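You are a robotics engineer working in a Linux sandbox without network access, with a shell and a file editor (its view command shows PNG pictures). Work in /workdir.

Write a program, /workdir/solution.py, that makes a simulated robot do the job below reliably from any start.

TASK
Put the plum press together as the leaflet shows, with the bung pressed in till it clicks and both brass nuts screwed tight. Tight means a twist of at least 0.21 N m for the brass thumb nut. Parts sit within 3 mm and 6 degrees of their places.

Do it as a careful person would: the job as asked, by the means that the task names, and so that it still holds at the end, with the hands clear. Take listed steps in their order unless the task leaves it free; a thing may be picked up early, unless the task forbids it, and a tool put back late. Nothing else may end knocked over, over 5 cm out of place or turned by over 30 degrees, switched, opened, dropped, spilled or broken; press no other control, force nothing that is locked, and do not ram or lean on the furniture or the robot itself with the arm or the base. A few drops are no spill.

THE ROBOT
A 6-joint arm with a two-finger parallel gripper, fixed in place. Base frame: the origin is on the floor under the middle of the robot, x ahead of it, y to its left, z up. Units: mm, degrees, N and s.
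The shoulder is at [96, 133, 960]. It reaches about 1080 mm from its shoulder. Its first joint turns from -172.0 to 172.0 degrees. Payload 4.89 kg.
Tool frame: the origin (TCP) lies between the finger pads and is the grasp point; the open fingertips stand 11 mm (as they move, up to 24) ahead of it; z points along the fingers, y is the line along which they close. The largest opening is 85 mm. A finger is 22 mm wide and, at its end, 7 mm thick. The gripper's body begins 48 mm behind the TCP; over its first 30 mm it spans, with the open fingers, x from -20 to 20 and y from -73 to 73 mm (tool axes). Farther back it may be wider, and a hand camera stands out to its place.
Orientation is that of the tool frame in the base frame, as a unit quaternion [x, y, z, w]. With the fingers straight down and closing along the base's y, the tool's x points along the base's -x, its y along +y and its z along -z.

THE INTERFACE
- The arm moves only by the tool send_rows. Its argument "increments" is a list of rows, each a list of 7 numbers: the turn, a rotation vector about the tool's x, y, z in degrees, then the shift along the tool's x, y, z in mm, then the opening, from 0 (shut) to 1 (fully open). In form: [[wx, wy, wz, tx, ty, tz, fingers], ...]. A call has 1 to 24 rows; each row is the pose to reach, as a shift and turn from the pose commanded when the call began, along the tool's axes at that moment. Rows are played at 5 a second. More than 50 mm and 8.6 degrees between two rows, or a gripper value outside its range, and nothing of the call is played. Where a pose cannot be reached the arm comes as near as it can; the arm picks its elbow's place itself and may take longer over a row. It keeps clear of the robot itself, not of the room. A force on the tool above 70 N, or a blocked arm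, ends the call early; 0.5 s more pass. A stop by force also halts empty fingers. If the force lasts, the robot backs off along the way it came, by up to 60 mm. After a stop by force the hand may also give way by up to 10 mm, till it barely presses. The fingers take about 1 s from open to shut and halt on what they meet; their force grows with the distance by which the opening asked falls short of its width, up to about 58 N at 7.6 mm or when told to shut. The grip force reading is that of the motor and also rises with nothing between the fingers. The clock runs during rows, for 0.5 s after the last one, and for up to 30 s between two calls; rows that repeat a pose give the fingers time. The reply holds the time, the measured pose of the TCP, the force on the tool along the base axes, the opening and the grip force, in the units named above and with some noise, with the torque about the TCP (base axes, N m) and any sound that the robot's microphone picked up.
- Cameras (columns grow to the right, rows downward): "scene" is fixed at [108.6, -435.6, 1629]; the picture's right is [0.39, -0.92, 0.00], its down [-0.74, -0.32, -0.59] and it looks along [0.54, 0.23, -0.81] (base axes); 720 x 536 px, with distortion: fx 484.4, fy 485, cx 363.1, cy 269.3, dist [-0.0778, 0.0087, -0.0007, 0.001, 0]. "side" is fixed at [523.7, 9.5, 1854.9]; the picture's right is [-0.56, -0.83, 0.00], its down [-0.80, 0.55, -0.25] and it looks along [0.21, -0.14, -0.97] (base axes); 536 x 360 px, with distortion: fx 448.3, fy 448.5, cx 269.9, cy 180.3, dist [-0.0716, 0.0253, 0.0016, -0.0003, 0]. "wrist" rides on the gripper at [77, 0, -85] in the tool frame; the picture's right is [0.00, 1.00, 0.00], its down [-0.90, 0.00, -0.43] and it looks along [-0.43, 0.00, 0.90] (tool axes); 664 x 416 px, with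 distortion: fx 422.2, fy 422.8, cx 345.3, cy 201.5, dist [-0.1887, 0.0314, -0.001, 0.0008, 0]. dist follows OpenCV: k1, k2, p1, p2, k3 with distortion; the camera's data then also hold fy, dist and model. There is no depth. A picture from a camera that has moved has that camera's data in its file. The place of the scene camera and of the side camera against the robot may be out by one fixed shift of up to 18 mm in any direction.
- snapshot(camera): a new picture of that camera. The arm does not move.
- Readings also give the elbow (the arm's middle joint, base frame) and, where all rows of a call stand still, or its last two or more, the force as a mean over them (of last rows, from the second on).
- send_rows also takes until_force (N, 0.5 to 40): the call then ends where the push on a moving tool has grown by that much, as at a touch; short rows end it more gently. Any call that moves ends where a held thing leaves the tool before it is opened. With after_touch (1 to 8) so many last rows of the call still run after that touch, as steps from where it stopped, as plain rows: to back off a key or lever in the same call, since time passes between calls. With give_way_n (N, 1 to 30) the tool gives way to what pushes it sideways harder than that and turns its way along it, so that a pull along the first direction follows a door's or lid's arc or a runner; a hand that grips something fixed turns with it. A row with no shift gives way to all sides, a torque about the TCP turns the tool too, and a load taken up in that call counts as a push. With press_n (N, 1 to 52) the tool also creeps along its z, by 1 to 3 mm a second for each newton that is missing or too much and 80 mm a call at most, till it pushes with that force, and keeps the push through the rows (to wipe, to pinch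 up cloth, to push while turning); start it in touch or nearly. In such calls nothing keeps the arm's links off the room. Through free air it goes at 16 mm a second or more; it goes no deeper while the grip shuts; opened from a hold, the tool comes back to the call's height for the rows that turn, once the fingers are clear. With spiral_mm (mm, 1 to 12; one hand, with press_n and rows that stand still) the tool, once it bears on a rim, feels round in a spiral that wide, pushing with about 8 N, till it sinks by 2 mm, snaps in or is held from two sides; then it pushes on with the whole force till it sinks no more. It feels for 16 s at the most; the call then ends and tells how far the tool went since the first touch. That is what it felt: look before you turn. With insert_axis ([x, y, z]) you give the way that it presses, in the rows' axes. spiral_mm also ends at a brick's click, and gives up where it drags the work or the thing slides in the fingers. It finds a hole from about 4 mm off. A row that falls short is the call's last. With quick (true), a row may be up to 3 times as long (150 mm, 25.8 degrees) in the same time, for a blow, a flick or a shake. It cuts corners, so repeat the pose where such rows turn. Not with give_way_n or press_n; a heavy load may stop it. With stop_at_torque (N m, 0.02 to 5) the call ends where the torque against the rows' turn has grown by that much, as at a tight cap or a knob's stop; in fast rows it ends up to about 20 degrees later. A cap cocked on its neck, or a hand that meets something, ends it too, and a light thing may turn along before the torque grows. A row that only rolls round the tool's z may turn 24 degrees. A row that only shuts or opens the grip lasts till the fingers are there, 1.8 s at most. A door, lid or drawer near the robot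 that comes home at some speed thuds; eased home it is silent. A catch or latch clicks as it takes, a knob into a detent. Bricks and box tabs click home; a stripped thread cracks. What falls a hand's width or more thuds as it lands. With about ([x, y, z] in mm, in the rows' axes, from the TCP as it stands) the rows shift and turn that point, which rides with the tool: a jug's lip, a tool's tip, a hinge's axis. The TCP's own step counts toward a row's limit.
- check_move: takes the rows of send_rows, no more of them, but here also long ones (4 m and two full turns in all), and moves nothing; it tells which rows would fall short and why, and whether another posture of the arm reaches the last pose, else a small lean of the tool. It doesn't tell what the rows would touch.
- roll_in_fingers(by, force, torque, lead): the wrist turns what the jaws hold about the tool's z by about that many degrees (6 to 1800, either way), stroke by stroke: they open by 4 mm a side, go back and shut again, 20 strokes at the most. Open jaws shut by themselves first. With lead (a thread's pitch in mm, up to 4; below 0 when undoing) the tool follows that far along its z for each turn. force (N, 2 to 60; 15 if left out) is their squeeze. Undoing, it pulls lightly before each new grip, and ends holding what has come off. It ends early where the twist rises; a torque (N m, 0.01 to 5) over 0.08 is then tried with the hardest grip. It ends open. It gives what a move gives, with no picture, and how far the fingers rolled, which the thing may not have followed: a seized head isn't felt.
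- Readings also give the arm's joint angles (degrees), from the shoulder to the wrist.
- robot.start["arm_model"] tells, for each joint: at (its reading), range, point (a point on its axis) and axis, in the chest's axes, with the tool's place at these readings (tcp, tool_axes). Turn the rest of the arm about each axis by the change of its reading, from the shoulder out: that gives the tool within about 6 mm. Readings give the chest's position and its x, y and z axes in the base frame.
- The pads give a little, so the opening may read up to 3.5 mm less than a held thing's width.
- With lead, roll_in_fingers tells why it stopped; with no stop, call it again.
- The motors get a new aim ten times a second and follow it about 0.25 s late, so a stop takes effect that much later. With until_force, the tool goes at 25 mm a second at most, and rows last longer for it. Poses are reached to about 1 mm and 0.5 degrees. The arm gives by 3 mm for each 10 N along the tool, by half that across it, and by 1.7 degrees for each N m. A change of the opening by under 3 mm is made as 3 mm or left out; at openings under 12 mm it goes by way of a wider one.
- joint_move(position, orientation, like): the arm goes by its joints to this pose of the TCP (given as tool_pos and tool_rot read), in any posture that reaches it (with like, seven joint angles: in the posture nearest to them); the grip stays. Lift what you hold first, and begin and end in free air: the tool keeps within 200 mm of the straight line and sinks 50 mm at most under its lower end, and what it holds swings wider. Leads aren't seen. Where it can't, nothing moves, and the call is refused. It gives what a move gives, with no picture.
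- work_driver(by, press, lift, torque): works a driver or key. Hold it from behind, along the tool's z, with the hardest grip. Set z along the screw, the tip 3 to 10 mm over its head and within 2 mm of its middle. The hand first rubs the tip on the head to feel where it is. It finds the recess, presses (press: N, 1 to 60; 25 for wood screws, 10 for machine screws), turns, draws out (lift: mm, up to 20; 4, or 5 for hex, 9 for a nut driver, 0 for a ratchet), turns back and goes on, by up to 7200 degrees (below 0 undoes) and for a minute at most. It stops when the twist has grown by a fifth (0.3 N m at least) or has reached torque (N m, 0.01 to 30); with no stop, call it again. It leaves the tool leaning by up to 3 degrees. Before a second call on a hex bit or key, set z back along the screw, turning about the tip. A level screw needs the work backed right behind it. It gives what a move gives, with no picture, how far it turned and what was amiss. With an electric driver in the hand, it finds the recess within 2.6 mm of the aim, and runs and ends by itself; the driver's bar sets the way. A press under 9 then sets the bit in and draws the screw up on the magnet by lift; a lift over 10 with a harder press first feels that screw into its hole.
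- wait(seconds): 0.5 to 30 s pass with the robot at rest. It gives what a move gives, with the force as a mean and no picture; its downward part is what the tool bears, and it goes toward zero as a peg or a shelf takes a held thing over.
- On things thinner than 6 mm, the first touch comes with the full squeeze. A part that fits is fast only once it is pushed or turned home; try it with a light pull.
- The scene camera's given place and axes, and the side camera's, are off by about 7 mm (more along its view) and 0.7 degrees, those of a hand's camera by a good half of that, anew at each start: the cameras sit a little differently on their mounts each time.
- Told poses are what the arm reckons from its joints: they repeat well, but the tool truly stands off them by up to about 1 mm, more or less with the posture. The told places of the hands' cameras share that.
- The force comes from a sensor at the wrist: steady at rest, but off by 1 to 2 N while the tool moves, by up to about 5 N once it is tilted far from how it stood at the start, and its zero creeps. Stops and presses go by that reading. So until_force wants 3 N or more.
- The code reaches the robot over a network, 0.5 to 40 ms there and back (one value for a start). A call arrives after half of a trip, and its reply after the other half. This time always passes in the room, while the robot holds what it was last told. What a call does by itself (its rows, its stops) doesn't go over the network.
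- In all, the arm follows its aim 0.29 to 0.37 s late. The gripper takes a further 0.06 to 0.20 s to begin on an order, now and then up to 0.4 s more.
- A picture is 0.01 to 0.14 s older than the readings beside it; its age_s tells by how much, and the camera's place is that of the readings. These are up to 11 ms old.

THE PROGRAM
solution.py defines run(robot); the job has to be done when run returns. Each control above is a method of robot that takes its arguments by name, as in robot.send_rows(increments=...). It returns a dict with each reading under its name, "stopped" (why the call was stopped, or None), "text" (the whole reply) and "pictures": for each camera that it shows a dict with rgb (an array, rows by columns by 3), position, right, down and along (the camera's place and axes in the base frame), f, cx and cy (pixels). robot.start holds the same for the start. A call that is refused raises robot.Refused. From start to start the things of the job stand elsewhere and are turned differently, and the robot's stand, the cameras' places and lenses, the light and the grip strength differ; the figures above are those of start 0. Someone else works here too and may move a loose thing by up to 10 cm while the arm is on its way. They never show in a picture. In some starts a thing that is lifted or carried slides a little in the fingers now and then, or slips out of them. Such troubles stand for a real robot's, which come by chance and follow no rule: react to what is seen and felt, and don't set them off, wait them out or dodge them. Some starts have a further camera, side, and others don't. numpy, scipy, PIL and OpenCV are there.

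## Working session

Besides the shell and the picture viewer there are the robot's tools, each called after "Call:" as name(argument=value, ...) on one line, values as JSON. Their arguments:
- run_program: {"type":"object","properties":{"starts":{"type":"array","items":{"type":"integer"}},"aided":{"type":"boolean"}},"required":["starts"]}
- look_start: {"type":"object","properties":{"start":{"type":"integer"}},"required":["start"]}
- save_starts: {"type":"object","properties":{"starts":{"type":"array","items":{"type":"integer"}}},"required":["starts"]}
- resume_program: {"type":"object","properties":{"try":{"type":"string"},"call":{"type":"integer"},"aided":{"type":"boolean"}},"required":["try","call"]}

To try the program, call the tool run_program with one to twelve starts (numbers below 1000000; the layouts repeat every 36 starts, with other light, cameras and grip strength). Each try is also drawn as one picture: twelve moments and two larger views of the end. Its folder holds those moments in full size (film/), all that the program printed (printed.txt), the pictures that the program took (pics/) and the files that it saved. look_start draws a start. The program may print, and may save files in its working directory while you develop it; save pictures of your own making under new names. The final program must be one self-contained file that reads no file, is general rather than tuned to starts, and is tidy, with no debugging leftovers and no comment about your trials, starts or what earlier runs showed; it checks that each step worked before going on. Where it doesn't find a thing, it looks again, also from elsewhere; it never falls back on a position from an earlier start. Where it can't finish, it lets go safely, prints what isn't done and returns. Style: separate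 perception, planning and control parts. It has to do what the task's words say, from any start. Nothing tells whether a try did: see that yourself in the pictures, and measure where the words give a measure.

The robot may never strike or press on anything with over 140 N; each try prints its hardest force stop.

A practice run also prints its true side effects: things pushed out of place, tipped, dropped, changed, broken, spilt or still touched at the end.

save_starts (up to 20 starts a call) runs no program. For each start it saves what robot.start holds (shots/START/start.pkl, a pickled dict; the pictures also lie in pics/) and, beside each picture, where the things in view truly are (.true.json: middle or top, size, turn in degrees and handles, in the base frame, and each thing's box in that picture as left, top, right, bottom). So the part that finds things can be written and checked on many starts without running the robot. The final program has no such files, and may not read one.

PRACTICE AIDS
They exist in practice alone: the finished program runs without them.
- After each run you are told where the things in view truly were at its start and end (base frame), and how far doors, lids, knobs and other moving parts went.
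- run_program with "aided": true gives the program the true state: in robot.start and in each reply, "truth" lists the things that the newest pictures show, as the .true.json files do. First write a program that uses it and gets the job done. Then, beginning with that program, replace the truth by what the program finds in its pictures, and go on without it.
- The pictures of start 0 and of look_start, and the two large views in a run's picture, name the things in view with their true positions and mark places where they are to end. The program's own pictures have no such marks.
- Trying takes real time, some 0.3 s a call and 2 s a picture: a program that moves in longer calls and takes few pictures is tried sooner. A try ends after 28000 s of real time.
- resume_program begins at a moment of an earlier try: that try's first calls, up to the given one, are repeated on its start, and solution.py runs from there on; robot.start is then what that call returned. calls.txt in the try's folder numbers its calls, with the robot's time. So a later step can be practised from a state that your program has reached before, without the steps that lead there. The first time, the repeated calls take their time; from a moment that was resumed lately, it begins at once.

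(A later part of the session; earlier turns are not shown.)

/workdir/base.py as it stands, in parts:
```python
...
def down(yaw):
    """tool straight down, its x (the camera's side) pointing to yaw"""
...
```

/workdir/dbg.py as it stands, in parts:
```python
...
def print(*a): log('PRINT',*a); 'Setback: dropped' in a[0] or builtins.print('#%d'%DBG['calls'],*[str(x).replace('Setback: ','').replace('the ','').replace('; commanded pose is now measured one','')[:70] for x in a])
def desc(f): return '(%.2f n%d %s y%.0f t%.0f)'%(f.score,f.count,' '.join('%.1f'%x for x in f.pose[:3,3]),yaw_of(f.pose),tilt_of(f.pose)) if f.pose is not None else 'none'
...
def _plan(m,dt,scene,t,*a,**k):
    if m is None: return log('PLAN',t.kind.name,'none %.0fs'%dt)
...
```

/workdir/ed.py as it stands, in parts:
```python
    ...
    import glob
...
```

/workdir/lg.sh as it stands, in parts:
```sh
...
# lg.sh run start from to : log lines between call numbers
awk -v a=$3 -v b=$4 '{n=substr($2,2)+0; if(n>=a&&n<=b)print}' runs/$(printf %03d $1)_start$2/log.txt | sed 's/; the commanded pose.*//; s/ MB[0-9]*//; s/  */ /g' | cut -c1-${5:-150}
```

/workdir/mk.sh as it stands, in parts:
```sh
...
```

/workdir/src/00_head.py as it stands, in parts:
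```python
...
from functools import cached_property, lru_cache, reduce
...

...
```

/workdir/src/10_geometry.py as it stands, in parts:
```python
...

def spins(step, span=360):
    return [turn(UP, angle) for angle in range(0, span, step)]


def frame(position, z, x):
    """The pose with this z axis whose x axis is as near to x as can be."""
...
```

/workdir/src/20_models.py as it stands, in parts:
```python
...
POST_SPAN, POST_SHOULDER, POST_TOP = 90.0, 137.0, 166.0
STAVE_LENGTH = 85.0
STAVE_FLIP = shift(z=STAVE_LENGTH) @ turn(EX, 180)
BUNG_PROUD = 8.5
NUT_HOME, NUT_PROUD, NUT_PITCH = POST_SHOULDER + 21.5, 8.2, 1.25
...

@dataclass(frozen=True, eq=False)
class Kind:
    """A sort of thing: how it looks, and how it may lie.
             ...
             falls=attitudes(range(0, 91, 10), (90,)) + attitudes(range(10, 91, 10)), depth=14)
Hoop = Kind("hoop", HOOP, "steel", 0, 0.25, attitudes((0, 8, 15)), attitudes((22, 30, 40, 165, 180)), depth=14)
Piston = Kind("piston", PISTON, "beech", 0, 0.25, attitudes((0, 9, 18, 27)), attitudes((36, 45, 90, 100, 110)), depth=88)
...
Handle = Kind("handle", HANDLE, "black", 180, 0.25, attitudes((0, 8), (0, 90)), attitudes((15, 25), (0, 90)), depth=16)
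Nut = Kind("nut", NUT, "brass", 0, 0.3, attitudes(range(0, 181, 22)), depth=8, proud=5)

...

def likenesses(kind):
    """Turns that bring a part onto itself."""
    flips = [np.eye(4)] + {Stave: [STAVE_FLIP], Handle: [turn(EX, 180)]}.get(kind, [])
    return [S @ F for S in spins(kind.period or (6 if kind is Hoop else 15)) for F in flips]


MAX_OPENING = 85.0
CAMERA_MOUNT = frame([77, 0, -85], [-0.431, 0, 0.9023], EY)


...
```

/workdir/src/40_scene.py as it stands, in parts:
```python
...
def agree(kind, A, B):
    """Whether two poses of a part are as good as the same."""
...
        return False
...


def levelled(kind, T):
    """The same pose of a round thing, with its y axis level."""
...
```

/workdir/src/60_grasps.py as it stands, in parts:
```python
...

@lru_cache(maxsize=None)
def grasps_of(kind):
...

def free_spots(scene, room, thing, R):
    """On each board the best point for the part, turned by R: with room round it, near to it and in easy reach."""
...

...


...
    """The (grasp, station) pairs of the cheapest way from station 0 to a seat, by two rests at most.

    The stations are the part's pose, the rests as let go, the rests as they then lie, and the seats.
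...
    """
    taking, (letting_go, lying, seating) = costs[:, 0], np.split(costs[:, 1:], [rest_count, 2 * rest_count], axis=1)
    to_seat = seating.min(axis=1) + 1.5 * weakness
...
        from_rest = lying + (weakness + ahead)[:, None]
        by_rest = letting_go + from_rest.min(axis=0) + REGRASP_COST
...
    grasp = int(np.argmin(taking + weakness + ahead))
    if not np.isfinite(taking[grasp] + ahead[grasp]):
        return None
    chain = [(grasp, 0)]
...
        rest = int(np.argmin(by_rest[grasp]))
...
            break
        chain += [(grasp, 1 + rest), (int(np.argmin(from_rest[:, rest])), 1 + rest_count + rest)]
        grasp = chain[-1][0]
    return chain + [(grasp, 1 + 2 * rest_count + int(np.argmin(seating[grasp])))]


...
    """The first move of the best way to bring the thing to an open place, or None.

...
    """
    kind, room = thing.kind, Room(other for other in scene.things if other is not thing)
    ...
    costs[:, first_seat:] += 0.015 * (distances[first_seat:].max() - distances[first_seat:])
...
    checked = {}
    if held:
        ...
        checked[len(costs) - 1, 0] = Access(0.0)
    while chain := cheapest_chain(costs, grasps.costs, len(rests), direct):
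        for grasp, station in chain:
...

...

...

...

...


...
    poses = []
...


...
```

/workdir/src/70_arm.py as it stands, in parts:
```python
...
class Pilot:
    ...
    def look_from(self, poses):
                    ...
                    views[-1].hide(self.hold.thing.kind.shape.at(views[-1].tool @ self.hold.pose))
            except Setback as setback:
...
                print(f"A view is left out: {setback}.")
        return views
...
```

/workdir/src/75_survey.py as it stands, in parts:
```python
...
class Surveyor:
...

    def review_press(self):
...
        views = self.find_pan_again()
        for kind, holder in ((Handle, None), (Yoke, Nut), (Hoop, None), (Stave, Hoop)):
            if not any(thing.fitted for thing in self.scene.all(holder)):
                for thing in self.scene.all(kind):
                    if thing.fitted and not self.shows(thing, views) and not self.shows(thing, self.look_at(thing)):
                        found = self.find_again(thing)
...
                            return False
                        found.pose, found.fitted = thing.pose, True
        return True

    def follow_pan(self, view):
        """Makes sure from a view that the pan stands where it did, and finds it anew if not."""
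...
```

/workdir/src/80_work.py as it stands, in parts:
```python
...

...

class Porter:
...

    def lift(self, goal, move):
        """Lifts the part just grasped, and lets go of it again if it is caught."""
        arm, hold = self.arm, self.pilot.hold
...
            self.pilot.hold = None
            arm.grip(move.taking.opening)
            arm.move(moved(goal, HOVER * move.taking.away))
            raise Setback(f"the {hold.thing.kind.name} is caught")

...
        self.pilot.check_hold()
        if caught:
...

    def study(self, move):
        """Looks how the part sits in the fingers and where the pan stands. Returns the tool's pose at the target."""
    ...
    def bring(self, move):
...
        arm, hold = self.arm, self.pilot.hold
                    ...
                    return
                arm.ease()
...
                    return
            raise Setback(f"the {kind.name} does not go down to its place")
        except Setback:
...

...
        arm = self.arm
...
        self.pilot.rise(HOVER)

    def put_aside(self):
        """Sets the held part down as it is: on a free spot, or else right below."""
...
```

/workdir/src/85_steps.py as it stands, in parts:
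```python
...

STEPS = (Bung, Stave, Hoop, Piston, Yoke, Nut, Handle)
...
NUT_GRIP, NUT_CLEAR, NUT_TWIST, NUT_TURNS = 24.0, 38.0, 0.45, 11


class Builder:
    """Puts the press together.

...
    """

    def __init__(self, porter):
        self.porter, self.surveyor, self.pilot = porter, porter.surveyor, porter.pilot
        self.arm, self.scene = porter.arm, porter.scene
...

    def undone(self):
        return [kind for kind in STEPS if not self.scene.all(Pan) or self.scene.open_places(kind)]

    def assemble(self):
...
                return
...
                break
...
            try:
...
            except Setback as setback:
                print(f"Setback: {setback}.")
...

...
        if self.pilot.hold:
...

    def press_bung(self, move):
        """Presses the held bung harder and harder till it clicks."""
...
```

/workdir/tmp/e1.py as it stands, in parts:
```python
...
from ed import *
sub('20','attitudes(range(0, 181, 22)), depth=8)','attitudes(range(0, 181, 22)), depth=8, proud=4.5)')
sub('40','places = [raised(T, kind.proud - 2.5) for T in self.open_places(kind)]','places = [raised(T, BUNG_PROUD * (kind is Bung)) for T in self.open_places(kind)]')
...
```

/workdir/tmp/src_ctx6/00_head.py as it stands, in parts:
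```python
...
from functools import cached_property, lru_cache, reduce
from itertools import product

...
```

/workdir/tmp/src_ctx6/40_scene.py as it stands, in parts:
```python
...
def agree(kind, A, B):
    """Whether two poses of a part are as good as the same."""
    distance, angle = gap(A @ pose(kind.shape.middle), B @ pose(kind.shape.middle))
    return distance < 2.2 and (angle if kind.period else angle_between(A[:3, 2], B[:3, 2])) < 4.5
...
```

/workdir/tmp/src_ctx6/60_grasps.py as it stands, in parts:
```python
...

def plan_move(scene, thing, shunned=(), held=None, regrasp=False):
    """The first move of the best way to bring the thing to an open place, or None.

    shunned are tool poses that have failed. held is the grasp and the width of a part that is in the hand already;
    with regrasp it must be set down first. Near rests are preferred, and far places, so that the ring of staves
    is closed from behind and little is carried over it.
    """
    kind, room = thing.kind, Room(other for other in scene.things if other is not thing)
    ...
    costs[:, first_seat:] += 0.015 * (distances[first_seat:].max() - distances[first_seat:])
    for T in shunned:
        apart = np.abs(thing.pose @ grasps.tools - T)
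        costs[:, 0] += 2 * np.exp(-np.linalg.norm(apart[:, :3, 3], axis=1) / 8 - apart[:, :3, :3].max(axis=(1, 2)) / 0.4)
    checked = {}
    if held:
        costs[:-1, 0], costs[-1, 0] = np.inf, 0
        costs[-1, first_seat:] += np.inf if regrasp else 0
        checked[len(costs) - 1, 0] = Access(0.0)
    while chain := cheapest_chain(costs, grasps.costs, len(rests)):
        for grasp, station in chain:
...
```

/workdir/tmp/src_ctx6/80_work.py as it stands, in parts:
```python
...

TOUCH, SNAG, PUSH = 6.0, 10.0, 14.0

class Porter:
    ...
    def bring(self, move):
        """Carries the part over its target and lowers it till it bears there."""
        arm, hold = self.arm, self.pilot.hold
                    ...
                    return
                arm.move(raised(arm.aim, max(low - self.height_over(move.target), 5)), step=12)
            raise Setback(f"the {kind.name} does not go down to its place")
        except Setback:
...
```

View /workdir/tmp/a.png

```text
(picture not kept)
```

```bash
cd /workdir; export OMP_NUM_THREADS=1 OPENBLAS_NUM_THREADS=1; cat > tmp/e3.py <<'E'
import sys; sys.path.insert(0,'/workdir')
from ed import *
sub('20','depth=8, proud=4.5)','depth=8, proud=5)')
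# likenesses to the models
between('60','def likenesses(kind):','def free_spots','')
between('60','def spins(step','@lru_cache','')
sub('10','''def frame(position''','''def spins(step, span=360):
    return [turn(UP, angle) for angle in range(0, span, step)]


def frame(position''')
sub('20','''STAVE_LENGTH = 85.0
''','''STAVE_LENGTH = 85.0
STAVE_FLIP = shift(z=STAVE_LENGTH) @ turn(EX, 180)
''')
sub('20','''MAX_OPENING = 85.0
''','''
def likenesses(kind):
    """Turns that bring a part onto itself."""
    flips = [np.eye(4)] + {Stave: [STAVE_FLIP], Handle: [turn(EX, 180)]}.get(kind, [])
    return [S @ F for S in spins(kind.period or (6 if kind is Hoop else 15)) for F in flips]


MAX_OPENING = 85.0
''')
between('40','    distance, angle = gap(A @ pose(kind','def levelled','''    if np.linalg.norm(apply(A - B, kind.shape.middle)) > 2.2:
        return False
    if kind.period:
        return any(gap(A, B @ L)[1] < 4.5 for L in likenesses(kind))
    return angle_between(A[:3, 2], B[:3, 2]) < 4.5


''')
# forced rest
between('60','def cheapest_chain','def plan_move','''def cheapest_chain(costs, weakness, rest_count, direct):
    """The (grasp, station) pairs of the cheapest way from station 0 to a seat, by two rests at most.

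    The stations are the part's pose, the rests as let go, the rests as they then lie, and the seats.
    Unless direct is allowed, the way leads by a rest.
    """
    taking, (letting_go, lying, seating) = costs[:, 0], np.split(costs[:, 1:], [rest_count, 2 * rest_count], axis=1)
    to_seat = seating.min(axis=1) + 1.5 * weakness
    at_once = to_seat + (0 if direct else np.inf)
    ahead, levels = to_seat if rest_count else at_once, []
    for straight in (to_seat, at_once) if rest_count else ():
        from_rest = lying + (weakness + ahead)[:, None]
        by_rest = letting_go + from_rest.min(axis=0) + REGRASP_COST
        levels.append((straight, by_rest, from_rest))
        ahead = np.minimum(straight, by_rest.min(axis=1))
    grasp = int(np.argmin(taking + weakness + ahead))
    if not np.isfinite(taking[grasp] + ahead[grasp]):
        return None
    chain = [(grasp, 0)]
    for straight, by_rest, from_rest in reversed(levels):
        rest = int(np.argmin(by_rest[grasp]))
        if straight[grasp] <= by_rest[grasp, rest]:
            break
        chain += [(grasp, 1 + rest), (int(np.argmin(from_rest[:, rest])), 1 + rest_count + rest)]
        grasp = chain[-1][0]
    return chain + [(grasp, 1 + 2 * rest_count + int(np.argmin(seating[grasp])))]


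''')
sub('60','def plan_move(scene, thing, shunned=(), held=None, regrasp=False):','def plan_move(scene, thing, shunned, direct, held=None):')
sub('60','''    shunned are tool poses that have failed. held is the grasp and the width of a part that is in the hand already;
    with regrasp it must be set down first. Near rests are preferred, and far places, so that the ring of staves
    is closed from behind and little is carried over it.
''','''    shunned are tool poses that have failed. Unless direct is allowed, the part is first set down. held is the
    grasp and the width of a part that is in the hand already. Near rests are preferred, and far places, so that
    the ring of staves is closed from behind and little is carried over it.
''')
sub('60','''        costs[-1, first_seat:] += np.inf if regrasp else 0
''','')
sub('60','cheapest_chain(costs, grasps.costs, len(rests))','cheapest_chain(costs, grasps.costs, len(rests), direct)')
sub('60','''    for T in shunned:
        apart = np.abs(thing.pose @ grasps.tools - T)
        costs[:, 0] += 2 * np.exp(-np.linalg.norm(apart[:, :3, 3], axis=1) / 8 - apart[:, :3, :3].max(axis=(1, 2)) / 0.4)
''','''    costs[:, 0] += aversion(thing.pose @ grasps.tools, shunned)
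''')
sub('60','def cheapest_chain','''def aversion(tools, shunned):
    """For each tool pose, a cost for being like those that have failed."""
    apart = np.abs(tools - np.reshape(shunned, (-1, 1, 4, 4)))
    unlike = np.linalg.norm(apart[..., :3, 3], axis=2) / 8 + apart[..., :3, :3].max(axis=(2, 3)) / 0.4
    return 2 * np.exp(-unlike).sum(axis=0)


def cheapest_chain''')
sub('60','''@dataclass
class Stroke:''','''def drag_ways(scene, room, thing):
    """Level shifts that take a part out into the open, the best first. They end among the boards, on the table."""
    points = apply(thing.pose, thing.kind.shape.sketch)
    walls = room.fine.data[room.fine.data[:, 2] > points[:, 2].min() + 2]
    solid, plan = cKDTree(walls), cKDTree(thinned(walls[:, :2], 3.0))
    corners = np.concatenate([other.marks[:, :2] for other in scene.all(Pan, Rack, Tray)])
    safe = cv2.convexHull(corners.astype(np.float32))

    def rubbing(way):
        return np.mean(solid.query(points + way, distance_upper_bound=2)[0] < 2)

    def merit(way):
        length = np.linalg.norm(way)
        space = min(plan.query(points[:, :2] + way[:2])[0].min(), 60)
        inside = cv2.pointPolygonTest(safe, tuple(map(float, (thing.middle + way)[:2])), True)
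        return (space - 0.2 * length + 3 * min(inside, 0)
                - 600 * max(rubbing(way * share / length) for share in steps(0, length, 4)))

    return sorted((length * heading(yaw) for yaw in range(0, 360, 15) for length in (25, 45, 70)), key=merit)[::-1]


def fingertip_poses(thing):
    """Poses in which the shut fingers' lowest edge lies on the part, and a cost for being off its middle."""
    cloud = apply(thing.pose, thing.kind.shape.cloud)
    spots = thinned(cloud[:, :2], 10.0)
    spots = spots[np.argsort(np.linalg.norm(spots - thing.middle[:2], axis=1))[:24]]
    tops = np.array([(*spot, cloud[np.linalg.norm(cloud[:, :2] - spot, axis=1) < 6, 2].max()) for spot in spots])
    tip = np.column_stack([rectangle(22, 14), np.full(4, finger_reach(0))])
    poses = []
    for z in [-UP] + [heading(yaw) * slope - UP for yaw in range(0, 360, 45) for slope in (0.3, 0.7)]:
        for roll in range(-150, 151, 30):
            R = rolled(thing.middle, z, roll)[:3, :3]
            lowest = np.average(tip @ R.T, axis=0, weights=np.exp(-(tip @ R[2] - (tip @ R[2]).min())))
            poses += [pose(top - lowest, R) for top in tops]
    return np.array(poses), np.resize(np.linalg.norm(spots - thing.middle[:2], axis=1) / 8, len(poses))


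def plan_drag(scene, thing, shunned):
    """For a part that cannot be grasped: a pose of the shut hand on it and a shift to slide it by, or None."""
    room = Room(other for other in scene.things if other is not thing)
    poses, costs = fingertip_poses(thing)
    costs = costs + effort(poses) + aversion(poses, shunned)
    free = (T for T in poses[np.argsort(costs)[:np.isfinite(costs).sum()]]
            if all(room.leeway(raised(T, height), 0) > 2 for height in (0, 15, HOVER)))
    for way, T in product(drag_ways(scene, room, thing)[:6], islice(free, 20)):
        path = leg(T, moved(T, way), 8.0) + [moved(T, way + HOVER * UP)]
        if all(reachable(P) and room.leeway(P, 0) > 2 for P in path):
            return T, way
    return None


@dataclass
class Stroke:''')
sub('00','from itertools import product','from itertools import islice, product')
# arm
sub('70','''            except Setback as setback:
                print(f"A view''','''            except Setback as setback:
                self.check_hold()
                print(f"A view''')
# porter
between('80','    def lift(self','    def study','''    def lift(self, goal, move):
        """Lifts the part just grasped, and lets go of it again if it is caught."""
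        arm, hold = self.arm, self.pilot.hold
        if not self.comes_up(goal, HOVER):
            self.pilot.hold = None
            arm.grip(move.taking.opening)
            arm.move(moved(goal, HOVER * move.taking.away))
            raise Setback(f"the {hold.thing.kind.name} is caught")

    def comes_up(self, start, height):
        """Whether the held part can be lifted from this pose of the tool. If not, the hand goes back there."""
        caught = self.arm.feel(raised(start, height), SNAG, 5.0)
        self.pilot.check_hold()
        if caught:
            self.arm.play(leg(self.arm.aim, start, 4.0))
        return not caught

''')
sub('80','''                arm.move(raised(arm.aim, max(low - self.height_over(move.target), 5)), step=12)
''','''                arm.ease()
                if not self.comes_up(arm.aim, max(low - self.height_over(move.target), 8)):
                    return
''')
sub('80','"""Carries the part over its target and lowers it till it bears there."""','"""Carries the part over its target and lowers it till it bears there, or is held fast."""')
sub('80','''    def put_aside(self):''','''    def drag(self, thing, tool, way):
        """Slides a part along with the shut fingertips pressed on it."""
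        arm = self.arm
        self.pilot.travel(raised(tool, HOVER), 0)
        if arm.feel(raised(tool, -4), TOUCH):
            arm.press(DRAG)
            start = arm.pose
            arm.feel(moved(arm.aim, way), PUSH)
            thing.pose = moved(thing.pose, (arm.pose - start)[:3, 3])
        self.pilot.rise(HOVER)

    def put_aside(self):''')
sub('80','TOUCH, SNAG, PUSH = 6.0, 10.0, 14.0','TOUCH, DRAG, SNAG, PUSH = 6.0, 8.0, 10.0, 14.0')
# survey
between('75','    def review_press','    def follow_pan','''    def review_press(self):
        """Whether the parts that nothing holds down are still in their places. The first that is not is entered."""
        views = self.find_pan_again()
        for kind, holder in ((Handle, None), (Yoke, Nut), (Hoop, None), (Stave, Hoop)):
            if not any(thing.fitted for thing in self.scene.all(holder)):
                for thing in self.scene.all(kind):
                    if thing.fitted and not self.shows(thing, views) and not self.shows(thing, self.look_at(thing)):
                        found = self.find_again(thing)
                        if not agree(kind, found.pose, thing.pose):
                            return False
                        found.pose, found.fitted = thing.pose, True
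        return True

''')
between('85','STEPS = ','    def press_bung','''STEPS = (Bung, Stave, Hoop, Piston, Yoke, Nut, Handle)
TRIES_PER_PART, TRIES_IN_ALL = 36, 260
NUT_GRIP, NUT_CLEAR, NUT_TWIST, NUT_TURNS = 24.0, 38.0, 0.45, 11


class Builder:
    """Puts the press together.

    doubted is a part that has to be looked for, and seen the one that has just been found. shaken tells that
    the press has to be looked over. tries and shunned tell what was tried since the last part was fitted.
    """

    def __init__(self, porter):
        self.porter, self.surveyor, self.pilot = porter, porter.surveyor, porter.pilot
        self.arm, self.scene = porter.arm, porter.scene
        self.doubted, self.seen, self.shaken = None, None, False
        self.tries, self.shunned = 0, []

    def undone(self):
        return [kind for kind in STEPS if not self.scene.all(Pan) or self.scene.open_places(kind)]

    def assemble(self):
        for _ in range(TRIES_IN_ALL):
            if not (self.undone() or self.shaken):
                return
            if self.tries == TRIES_PER_PART:
                break
            self.tries += 1
            try:
                self.advance()
            except Setback as setback:
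                print(f"Setback: {setback}.")
                self.shaken |= self.pilot.note_loss()
                self.seen = None
        raise DeadEnd("the work makes no headway")

    def advance(self):
        """Does what is most urgent."""
        if self.pilot.hold:
            self.go_on(self.pilot.hold)
        elif self.doubted:
            self.look_again(self.doubted)
        elif any(self.move_on(thing, direct=False) for thing in self.strays()):
            return
        elif self.shaken:
            self.shaken = not self.surveyor.review_press()
        elif not any(self.move_on(thing, direct=True) for thing in self.waiting()):
            self.doubted = self.waiting()[0]
            raise Setback(f"there is no way to move the {self.doubted.kind.name}")

    def is_due(self, kind):
        return not self.shaken and kind in self.undone()[:1]

    def loose(self, *kinds):
        return [thing for thing in self.scene.all(*kinds) if not thing.fitted]

    def strays(self):
        """The loose parts that lie on the press out of their turn, the highest first."""
        axis = self.scene.pan.pose[:2, 3]
        return sorted((thing for thing in self.loose(*STEPS) if not self.is_due(thing.kind)
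                       and np.linalg.norm(thing.marks[:, :2] - axis, axis=1).min() < 62),
                      key=lambda thing: -thing.middle[2])

    def waiting(self):
        """The loose parts of the step that is due: first those that have fallen over, then the farthest."""
        return sorted(self.loose(self.undone()[0]), reverse=True,
                      key=lambda thing: (10 < tilt_of(thing.pose) < 170, np.linalg.norm(thing.middle - SHOULDER)))

    def look_again(self, thing):
        """Finds a part that was set down or lost; it may have come to lie in an open place."""
        self.seen, self.doubted = self.surveyor.find_again(thing), None
        if any(agree(thing.kind, self.seen.pose, T) for T in self.scene.open_places(thing.kind)):
            self.accept(self.seen)

    def move_on(self, thing, direct):
        """Brings a part nearer to its place, by dragging if it cannot be grasped. Returns False if there is no way."""
        if move := plan_move(self.scene, thing, self.shunned, direct):
            self.doubted = thing
            self.shunned.append(thing.pose @ move.grasp)
            self.porter.take(thing, move, thing is self.seen)
            self.put(thing, move)
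        elif drag := plan_drag(self.scene, thing, self.shunned):
            self.doubted = thing
            self.shunned.append(drag[0])
            self.porter.drag(thing, *drag)
        return self.doubted is thing or thing.fitted

    def go_on(self, hold):
        """Plans anew for a part that is still in the hand after a setback, in the end to take it anew."""
        hold.setbacks += 1
        direct, held = hold.setbacks < 3 and self.is_due(hold.thing.kind), (inverse(hold.pose), hold.width)
        if hold.setbacks < 5 and (move := plan_move(self.scene, hold.thing, (), direct, held)):
            self.put(hold.thing, move)
        else:
            self.porter.put_aside()

    def put(self, thing, move):
        self.porter.bring(move)
        if thing.kind is Bung and move.final:
            self.press_bung(move)
        self.porter.let_go(move)
        if move.final and self.surveyor.is_seated(thing):
            self.accept(thing)

    def accept(self, thing):
        """Goes on from a part that is seen in its place."""
        thing.fitted, self.doubted = True, None
        self.tries, self.shunned = 0, []
        if thing.kind is Nut:
            self.screw_down(thing)
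        self.shaken |= not self.undone()

''')
E
python tmp/e3.py; sed -i 's/^def _plan(m,dt,scene,t,\*a,\*\*k):/wrapm(G,"plan_drag",lambda r,dt,sc,t,*a:log("DRAG",t.kind.name,np.round(t.middle),r and (np.round(r[1]),lean(r[0])),"%.0fs"%dt))\n&/' dbg.py; ./mk.sh; cat > tmp/t5.py <<'E'
import sys; sys.path.insert(0,'/workdir')
from rv import *
r=Run(19,33); sc=r.scene(419); t=[t for t in sc.all(Stave) if not t.fitted and tilt_of(t.pose)>45][0]
t0=time.time(); T,way=plan_drag(sc,t,[]); print(t.middle,way,T,time.time()-t0, sc.pan.middle)
t.pose=moved(t.pose,way); t0=time.time(); m=plan_move(sc,t,[],True); print(m and (m.width,m.final,m.taking),time.time()-t0)
r=Run(19,35); sc=r.scene(515); V=[r.view(n) for n in (515,517,519)]; pan=sc.pan
h=r.hold(515); 
for v in V: v.hide(NUT.at(v.tool@h[1]))
print(desc(Fit(pan.pose,0,0)))
starts = search(sc.assembly(), disc(pan.middle, 130, 6), rotations(Pan, Pan.rests, 8), V, lambda xy: np.full(np.shape(xy)[:-1], pan.pose[2, 3]), 4, 8)
for T in starts: print(desc(sc.check_pan(V,T,(12,9,6,4,2.5,1.5))))
for f in [fit(PAN,T,V,(10,10,0,0,0,10),None,(12,9,6,4,2.5,1.5)) for T in search(PAN, disc(pan.middle, 130, 6), rotations(Pan, Pan.rests, 8), V, lambda xy: np.full(np.shape(xy)[:-1], pan.pose[2, 3]), 4, 8)]: print('bare',desc(f))
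E
python tmp/t5.py; python rv.py 19 35 513 515 517 519
```

```text
[ 649.9  -198.05  743.87] [-67.61  18.12   0.  ] [[  -0.48    0.87    0.    653.94]
 [   0.87    0.48    0.   -193.68]
 [   0.      0.     -1.    772.7 ]
 [   0.      0.      0.      1.  ]] 1.0630438327789307 [ 686.88 -316.71  822.82]
(np.float64(22.0), False, Access(cost=np.float64(0.22410580457033427), opening=np.float64(32.0), away=array([ 0.03, -0.03,  1.  ]))) 29.604853868484497
(0.00 n0 700.3 -285.7 739.3 y55 t0)
(0.12 n1782 683.6 -330.2 739.3 y61 t0)
(0.13 n1872 670.9 -326.6 739.3 y55 t0)
(0.12 n1829 684.8 -328.9 739.3 y-119 t0)
(0.12 n1815 685.7 -328.4 739.3 y43 t0)
(0.12 n1916 670.9 -326.8 739.3 y-125 t0)
(0.10 n1842 675.7 -338.7 739.3 y-119 t0)
(0.07 n1899 675.5 -338.5 739.3 y15 t0)
(0.09 n1824 685.3 -330.5 739.3 y-36 t0)
bare (0.09 n2308 667.5 -323.2 739.3 y65 t0)
bare (0.09 n2144 675.6 -337.3 739.3 y63 t0)
bare (0.11 n2291 670.9 -326.5 739.3 y-111 t0)
bare (0.11 n2232 671.0 -326.4 739.3 y-5 t0)
bare (0.08 n2416 669.1 -319.1 739.3 y-117 t0)
bare (0.07 n2051 705.7 -323.7 739.3 y-95 t0)
bare (0.12 n2264 671.1 -326.3 739.3 y34 t0)
bare (0.09 n2226 684.8 -320.4 739.3 y47 t0)
```

View /workdir/tmp/a.png

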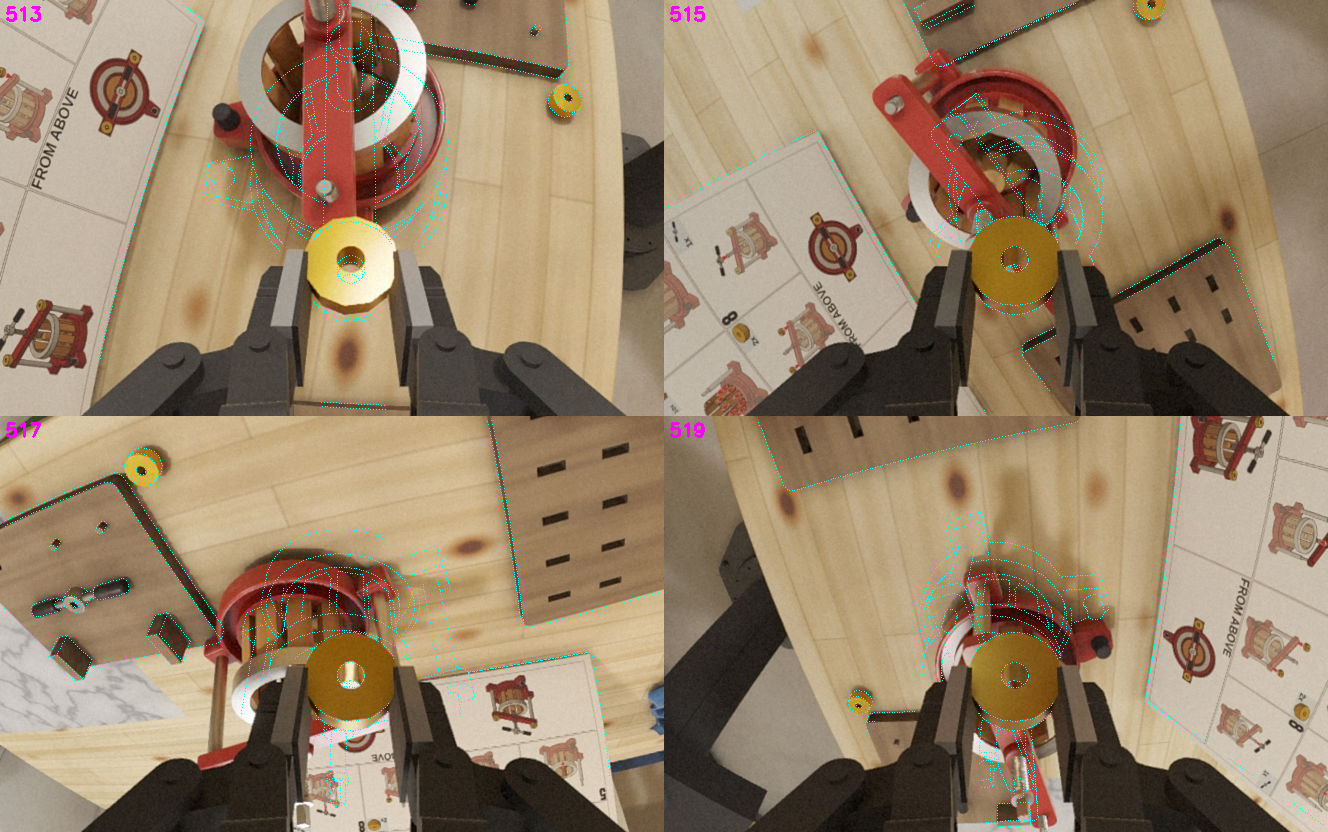

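```bash
cd /workdir; cat > mkres.py <<'E'
"""python mkres.py RUN START CALL [code]: debug build that goes on from a snapshot call of a run"""
import sys,pickle,os
run,start,call=map(int,sys.argv[1:4]); code=sys.argv[4] if len(sys.argv)>4 else 'pass'
m=[x for x in pickle.load(open(f'runs/{run:03d}_start{start}/meta.pkl','rb'))['meta'] if x['call']==call][0]
open('tmp/res.py','w').write(f'''
RATE=0
def _run(robot):
    K={{k.name:k for k in (Pan,Rack,Tray,Leaflet)+STEPS}}
    scene=Scene(); arm=Arm(robot); arm.mount=np.array({m['mount'].tolist()}); DBG['calls']={call}
    scene.things=[Thing(K[k],np.array(T),f) for k,T,f in {[(k,T.tolist(),bool(f)) for k,T,f in m['things']]}]
    surveyor=Surveyor(Pilot(arm,scene)); builder=Builder(Porter(surveyor)); DBG['rng']=np.random.default_rng(SALT)
    hold={m['hold'] and (m['hold'][0],m['hold'][1].tolist(),m['hold'][2])}
    if hold: builder.pilot.hold=Hold(scene.things[hold[0]],np.array(hold[1]),hold[2]); arm.opening=0; builder.doubted=builder.pilot.hold.thing
    {code}
    try: builder.assemble()
    except (Setback,DeadEnd) as e: print('Stopped: %s'%e)
    builder.withdraw()
''')
os.system('./mk.sh tmp/res.py')
E
python mkres.py 19 33 419 "builder.undone=lambda: [k for k in (Stave,) if len([t for t in scene.all(k) if t.fitted])<8]"; grep -c . solution.py; python - <<'E'
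import pickle
m=[x for x in pickle.load(open('/workdir/runs/019_start33/meta.pkl','rb'))['meta'] if x['call'] in (322,320,321,419)]
for x in m: print(x['call'],sum(f for k,T,f in x['things'] if k=='stave'))
E
grep -n "PRINT DROP\|PLAN hoop none\|PLAN stave none" runs/019_start29/log.txt runs/019_start34/log.txt | head -12 | cut -c1-140
```

```text
1946
320 8
322 8
419 9
runs/019_start29/log.txt:93: 410.7 #191 PRINT DROP stave [ 560. -247.  901.] r47
runs/019_start29/log.txt:139: 575.4 #281 PRINT DROP stave [ 632. -192.  926.] r100
runs/019_start29/log.txt:175: 758.4 #358 PRINT DROP hoop [ 590. -283.  899.] r0
runs/019_start29/log.txt:201: 949.0 #435 PLAN stave none 12s
runs/019_start29/log.txt:202: 949.0 #435 PLAN stave none 15s
runs/019_start29/log.txt:203: 949.0 #435 PLAN stave none 18s
runs/019_start29/log.txt:206: 989.9 #441 PLAN stave none 16s
runs/019_start29/log.txt:207: 989.9 #441 PLAN stave none 14s
runs/019_start29/log.txt:208: 989.9 #441 PLAN stave none 19s
runs/019_start29/log.txt:211:1027.7 #447 PLAN stave none 19s
runs/019_start29/log.txt:212:1027.7 #447 PLAN stave none 17s
runs/019_start29/log.txt:213:1027.7 #447 PLAN stave none 19s
```

Call:
resume_program(try="019_start33", call=419)

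```text
start 33: the program ran to its end; ended at 980 s after 1 calls; force stops 0; side effects: none; picture: runs/021_start33/film.png
truly, at the start (base frame, mm): plum press pan middle [687.0, -317.0, 823.0], turned 62.0 degrees; press stave middle [750.0, -28.0, 786.0], turned -135.0 degrees; press stave middle [711.0, -67.0, 786.0], turned -135.0 degrees; press stave middle [785.0, -63.0, 786.0], turned -135.0 degrees; press stave middle [746.0, -102.0, 786.0], turned -135.0 degrees; press stave middle [820.0, -99.0, 786.0], turned -135.0 degrees; press stave middle [781.0, -138.0, 786.0], turned -135.0 degrees; press stave middle [856.0, -134.0, 786.0], turned -135.0 degrees; press stave middle [817.0, -173.0, 786.0], turned -135.0 degrees; press stave middle [891.0, -169.0, 786.0], turned -135.0 degrees; press stave middle [852.0, -208.0, 786.0], turned -135.0 degrees; press hoop middle [1020.0, -67.0, 759.0], turned 175.0 degrees; press piston middle [843.0, 23.0, 797.0], turned -135.0 degrees; press yoke middle [474.0, -502.0, 812.0], turned -135.0 degrees; press handle middle [552.0, -491.0, 748.0], turned 46.0 degrees; brass thumb nut middle [333.0, -353.0, 748.0], turned 75.0 degrees
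truly, at the end (base frame, mm): plum press pan middle [687.0, -317.0, 823.0], turned 62.0 degrees; press stave middle [650.0, -198.0, 744.0], turned 135.0 degrees; press stave middle [704.0, -276.0, 800.0], turned 134.0 degrees; press stave middle [718.0, -302.0, 800.0], turned 98.0 degrees; press stave middle [650.0, -267.0, 800.0], turned -153.0 degrees; press stave middle [629.0, -287.0, 800.0], turned 62.0 degrees; press stave middle [712.0, -330.0, 800.0], turned 62.0 degrees; press stave middle [663.0, -355.0, 800.0], turned 170.0 degrees; press stave middle [692.0, -350.0, 800.0], turned -154.0 degrees; press stave middle [638.0, -341.0, 800.0], turned 134.0 degrees; press stave middle [625.0, -316.0, 800.0], turned 98.0 degrees; press hoop middle [1020.0, -67.0, 759.0], turned 175.0 degrees; press piston middle [843.0, 23.0, 797.0], turned -135.0 degrees; press yoke middle [474.0, -502.0, 812.0], turned -135.0 degrees; press handle middle [552.0, -491.0, 748.0], turned 46.0 degrees; brass thumb nut middle [333.0, -353.0, 748.0], turned 75.0 degrees
END  979.7 #420 CPU 1 MB85 fitted 10
```

```bash
cd /workdir; python mkres.py 19 33 419 "builder.undone=lambda: [k for k in (Stave,) if scene.open_places(k)]"
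```

```text
(no output)
```

Call:
resume_program(try="019_start33", call=419)

```text
start 33: the program ran to its end; ended at 1164 s after 87 calls; force stops 0; side effects: none; picture: runs/022_start33/film.png
truly, at the start (base frame, mm): plum press pan middle [687.0, -317.0, 823.0], turned 62.0 degrees; press stave middle [750.0, -28.0, 786.0], turned -135.0 degrees; press stave middle [711.0, -67.0, 786.0], turned -135.0 degrees; press stave middle [785.0, -63.0, 786.0], turned -135.0 degrees; press stave middle [746.0, -102.0, 786.0], turned -135.0 degrees; press stave middle [820.0, -99.0, 786.0], turned -135.0 degrees; press stave middle [781.0, -138.0, 786.0], turned -135.0 degrees; press stave middle [856.0, -134.0, 786.0], turned -135.0 degrees; press stave middle [817.0, -173.0, 786.0], turned -135.0 degrees; press stave middle [891.0, -169.0, 786.0], turned -135.0 degrees; press stave middle [852.0, -208.0, 786.0], turned -135.0 degrees; press hoop middle [1020.0, -67.0, 759.0], turned 175.0 degrees; press piston middle [843.0, 23.0, 797.0], turned -135.0 degrees; press yoke middle [474.0, -502.0, 812.0], turned -135.0 degrees; press handle middle [552.0, -491.0, 748.0], turned 46.0 degrees; brass thumb nut middle [333.0, -353.0, 748.0], turned 75.0 degrees
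truly, at the end (base frame, mm): plum press pan middle [687.0, -317.0, 823.0], turned 62.0 degrees; press stave middle [679.0, -262.0, 800.0], turned -10.0 degrees; press stave middle [704.0, -276.0, 800.0], turned 134.0 degrees; press stave middle [718.0, -302.0, 800.0], turned 98.0 degrees; press stave middle [650.0, -267.0, 800.0], turned -153.0 degrees; press stave middle [629.0, -287.0, 800.0], turned 62.0 degrees; press stave middle [712.0, -330.0, 800.0], turned 62.0 degrees; press stave middle [663.0, -355.0, 800.0], turned 170.0 degrees; press stave middle [692.0, -350.0, 800.0], turned -154.0 degrees; press stave middle [638.0, -341.0, 800.0], turned 134.0 degrees; press stave middle [625.0, -316.0, 800.0], turned 98.0 degrees; press hoop middle [1020.0, -67.0, 759.0], turned 175.0 degrees; press piston middle [843.0, 23.0, 797.0], turned -135.0 degrees; press yoke middle [474.0, -502.0, 812.0], turned -135.0 degrees; press handle middle [552.0, -491.0, 748.0], turned 46.0 degrees; brass thumb nut middle [333.0, -353.0, 748.0], turned 75.0 degrees
END 1163.8 #506 CPU 47 MB157 fitted 11
```

```bash
cd /workdir; d=$(ls -d runs/*_start33 | tail -1); sed 's/; the commanded pose.*//; s/ MB[0-9]*//; s/  */ /g' $d/log.txt | cut -c1-160 | head -50
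```

```text
 977.8 #419 PLAN stave none 1s
 977.8 #419 DRAG stave [ 650. -198. 744.] (array([-68., 18., 0.]), 0) 0s
 981.8 #420 grip w 0.0 F [0.1 0.9 1.4]
 992.1 #423 touch [ 0.1 -0.2 3. ] F [0.3 0.1 2.1]
 993.8 #424 press 8.0 [ 654. -193.9 771.6] F [-1.1 0.8 6.5] w 0.0
1008.9 #433 cand stave v 429,431,433 (0.46 n290 557.3 -212.3 743.5 y135 t90) (0.36 n290 615.7 -151.2 748.6 y-45 t90) (0.24 n294 555.8 -211.5 752.7 y135 t90) 3.8
1008.9 #433 PLAN stave [ 587. -182. 744.] t90 rest [729. -80. 760.] w22 lean 5/0 acc 0.7/0.0 25s
1042.2 #436 check stave v 436 0.61 n160 [-0.1 0.1 0. -0.1 0. 0. ]
1047.4 #439 grip w 22.1 F [0.1 0.7 1.5]
1052.4 #442 held stave v 442 0.56 n136 [ 0.2 -0.1 -0.1 0.4 0.2 0. ] w22.1
1055.7 #445 held stave v 445 0.69 n135 [ 0.2 0.1 -0.4 0.4 0.4 -0.1] w22.1
1058.3 #447 touch [-0.5 0.2 3.3] F [0.1 0.9 1.4]
1074.2 #457 cand stave v 452,454,457 (0.57 n291 691.7 -58.5 760.0 y60 t90) (0.38 n294 679.5 -51.4 759.8 y60 t90) (0.38 n289 764.8 -101.8 761.0 y-121 t89) 4.5s
1074.2 #457 PLAN stave [729. -80. 760.] t90 rest [711. -66. 787.] w22 lean 42/48 acc 0.6/0.0 3s
1086.7 #460 check stave v 460 0.60 n80 [ 0. -0.1 0. 0. -0. -0.2]
1092.1 #463 grip w 22.1 F [0.8 1. 1.6]
1099.2 #466 held stave v 466 0.58 n64 [ 0.2 0.1 0. -0.1 -0.2 -0.2] w22.1
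1101.8 #469 held stave v 469 0.60 n66 [ 0.1 0. -0. -0.1 -0. 0.1] w22.1
1105.3 #471 touch [0.3 0. 2.7] F [-0.6 1.3 3.3]
1117.5 #480 cand stave v 476,478,480 (0.51 n157 710.8 -66.1 828.8 y46 t180) (0.51 n157 711.0 -66.0 743.8 y-134 t0) (0.36 n213 710.7 -66.3 838.6 y46 t180) 3.7s
1117.5 #480 PLAN stave [711. -66. 786.] t180 final [ 679. -262. 801.] w8 lean 6/6 acc 0.0/0.0 1s
1127.7 #483 check stave v 483 0.66 n87 [-0.2 -0. 0. 0. 0. -0.5]
1132.7 #486 grip w 8.1 F [-0.5 1.2 1.2]
1139.0 #489 held stave v 489 0.52 n79 [-0.1 -0.1 0.4 -0.3 -0.4 -0.1] w8.1
1139.0 #489 pan v 489 0.45 n1120 [-0.1 -0. ] 0.0
1144.1 #492 held stave v 492 0.56 n49 [ 0. 0.1 -0. -0.2 -0. 0.3] w8.1
1144.1 #492 pan v 492 0.43 n1239 [ 0.1 -0.1] 0.1
1151.1 #498 check stave v 498 0.54 n66 [-0.4 -0.7 -0.2 -0.9 -0.3 -0.6]
1161.6 #505 pan v 501,503,505 0.44 n2303 [-0.1 0.4] -0.2
1161.6 #505 check stave v 501,503,505 0.42 n111 [ 0.3 -0. -0.3 0.3 -0.5 -0.5]
1161.6 #505 check stave v 501,503,505 0.64 n129 [ 0.1 -0.2 0.1 0.4 0.1 -0.4]
1161.6 #505 check stave v 501,503,505 0.48 n99 [-0.2 -0.2 -0.2 -0.9 0.4 0.3]
1161.6 #505 check stave v 501,503,505 0.52 n82 [-0.1 0.3 -0.1 -0. -0.4 0.1]
1161.6 #505 check stave v 501,503,505 0.49 n120 [-0.4 0.2 0.6 0.3 -0.2 -0.9]
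1161.6 #505 check stave v 501,503,505 0.46 n91 [-0.2 0.5 -0.3 0.1 0.1 -0.3]
1161.6 #505 check stave v 501,503,505 0.42 n96 [-0.4 -0.7 -0.2 -0.6 -0. 0.5]
1161.6 #505 check stave v 501,503,505 0.58 n103 [ 0.9 -0.7 -0.3 -0.2 0.1 -0.7]
1161.6 #505 check stave v 501,503,505 0.50 n78 [-0.1 0.1 0.1 -0.1 0.4 -0.6]
1161.6 #505 check stave v 501,503,505 0.50 n116 [-0.1 -0.3 0.2 -0.2 -0.4 0.3]
```

```bash
cd /workdir; ./lg.sh 19 29 355 440 170 | head -32; ./lg.sh 19 34 0 9999 150 | grep "PRINT" | tail -22 | head -12
```

```text
 749.6 #355 grip w 16.3 F [0.5 0.7 1.2]
 758.4 #358 grip w 0.0 F [ 0.3 -0.2 0.9]
 758.4 #358 PRINT DROP hoop [ 590. -283. 899.] r0
 758.4 #358 PRINT Setback: dropped.
 767.2 #365 cand hoop v 361,363,365 (0.32 n196 593.2 -285.1 743.3 y-20 t3) (0.28 n385 592.1 -284.9 752.6 y-19 t3) (0.20 n681 577.8 -281.8 768.6 y0 t5) 4.3s
 783.8 #373 check rack v 369,371,373 0.62 n594 [-0. -0.1 0. 0. 0. -0. ]
 783.8 #373 check tray v 369,371,373 0.69 n740 [-0.4 -0.1 0. -0. -0. 0. ]
 783.8 #373 cand hoop v 367,369,371,373 (0.60 n881 608.2 -264.0 814.4 y40 t56) (0.23 n747 599.4 -274.8 804.8 y40 t56) (0.22 n779 603.5 -268.4 801.4 y36 t38) 24.5s
 817.2 #379 cand hoop v 375,377,379 (0.63 n1062 608.4 -263.9 814.5 y40 t56) (0.22 n834 601.2 -273.1 805.5 y41 t53) (0.22 n1044 609.5 -262.5 812.6 y44 t39) 3.9s
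 829.5 #385 pan v 381,383,385 0.51 n1760 [-0.1 0.1] -0.0
 829.5 #385 check stave v 381,383,385 0.75 n93 [ 0.5 0.4 -0.8 0.2 -0.3 0.1]
 829.5 #385 check stave v 381,383,385 0.71 n75 [ 2.7 -1.7 -0. 1.6 3.1 0.2]
 840.9 #391 check stave v 387,389,391 0.73 n119 [ 2.4 -1.5 0.1 1.8 4. -0.1]
 850.0 #397 cand stave v 393,395,397 (0.71 n104 586.0 -235.6 758.9 y-176 t5) (0.41 n138 586.7 -236.6 770.1 y-176 t5) (0.42 n109 596.6 -236.1 758.1 y-179 t2) 11.0s
 850.0 #397 check stave v 381,383,385 0.48 n39 [-1.8 0.7 -0.2 -1.2 -1.9 0.3]
 872.0 #403 check stave v 399,401,403 0.58 n84 [-2.4 1.2 -0.8 -0.9 -4.1 -0.3]
 883.2 #409 cand stave v 405,407,409 (0.53 n84 636.4 -293.9 758.8 y-113 t5) (0.52 n69 637.0 -294.2 747.4 y-113 t4) (0.49 n68 634.6 -303.3 756.0 y-109 t5) 10.2s
 883.2 #409 check stave v 381,383,385 0.45 n58 [-1.3 0.8 -0.1 -0.1 -1.4 -0.5]
 905.9 #416 check stave v 411,414,416 0.28 n158 [-0.4 0.4 -2.4 0.6 2. 0.4]
 918.2 #423 cand stave v 418,420,423 (0.63 n74 637.7 -294.2 758.6 y-99 t5) (0.44 n144 619.0 -319.2 754.4 y-139 t3) (0.63 n52 638.5 -294.5 747.8 y-100 t4) 13.1s
 918.2 #423 check stave v 381,383,385 0.54 n72 [-0.2 -0. -0.2 -0.2 -0.3 0.3]
 918.2 #423 check stave v 381,383,385 0.68 n81 [ 0.2 -0.1 -0.3 0. 0.2 -0.5]
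 918.2 #423 check stave v 381,383,385 0.56 n59 [-0.1 -0.1 -0.8 -0.6 0.2 -0.3]
 939.4 #429 check stave v 425,427,429 0.68 n152 [-0. 0.1 -0.7 -0.2 0.2 0.3]
 939.4 #429 check stave v 381,383,385 0.68 n91 [-0.5 -0.2 -0.5 0.7 -1. -0.4]
 939.4 #429 check stave v 381,383,385 0.62 n60 [ 1.7 -1.6 0.3 1.6 1.9 0.6]
 949.0 #435 check stave v 431,433,435 0.48 n91 [ 1.1 1.9 -0. -0.6 2.1 0.3]
 949.0 #435 check stave v 381,383,385 0.78 n110 [-0.1 -0.3 -0.5 0.2 -0.1 0. ]
 949.0 #435 PLAN stave none 12s
 949.0 #435 PLAN stave none 15s
 949.0 #435 PLAN stave none 18s
 949.0 #435 PRINT Setback: there is no way to move the stave.
 729.5 #393 PRINT Setback: dropped.
1068.9 #558 PRINT DROP yoke [ 697. -222. 963.] r24
1068.9 #558 PRINT Setback: dropped.
1367.9 #689 PRINT Setback: the hoop does not go down to its place.
1407.7 #712 PRINT Setback: the fingers missed the hoop.
1487.0 #743 PRINT DROP hoop [ 710. -203. 899.] r0
1487.0 #743 PRINT Setback: dropped.
1671.6 #814 PRINT Setback: there is no way to move the stave.
1748.0 #834 PRINT Setback: there is no way to move the stave.
1780.9 #840 PRINT Setback: there is no way to move the stave.
1809.4 #846 PRINT Setback: there is no way to move the stave.
1855.3 #854 PRINT Setback: there is no way to move the stave.
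```

```bash
cd /workdir; python - <<'E'
import sys; sys.path.insert(0,'/workdir')
from ed import *
sub('20','attitudes((22, 30, 40, 165, 180))','attitudes((22, 30, 40, 52, 64, 165, 180))')
E
python mkres.py 19 29 379 "builder.undone=lambda: [k for k in (Stave,Hoop) if scene.open_places(k)]; builder.shaken=True; builder.doubted=scene.all(Hoop)[0]"; python rv.py 19 29 375 377 379 387 -k hoop
```

```text
(no output)
```

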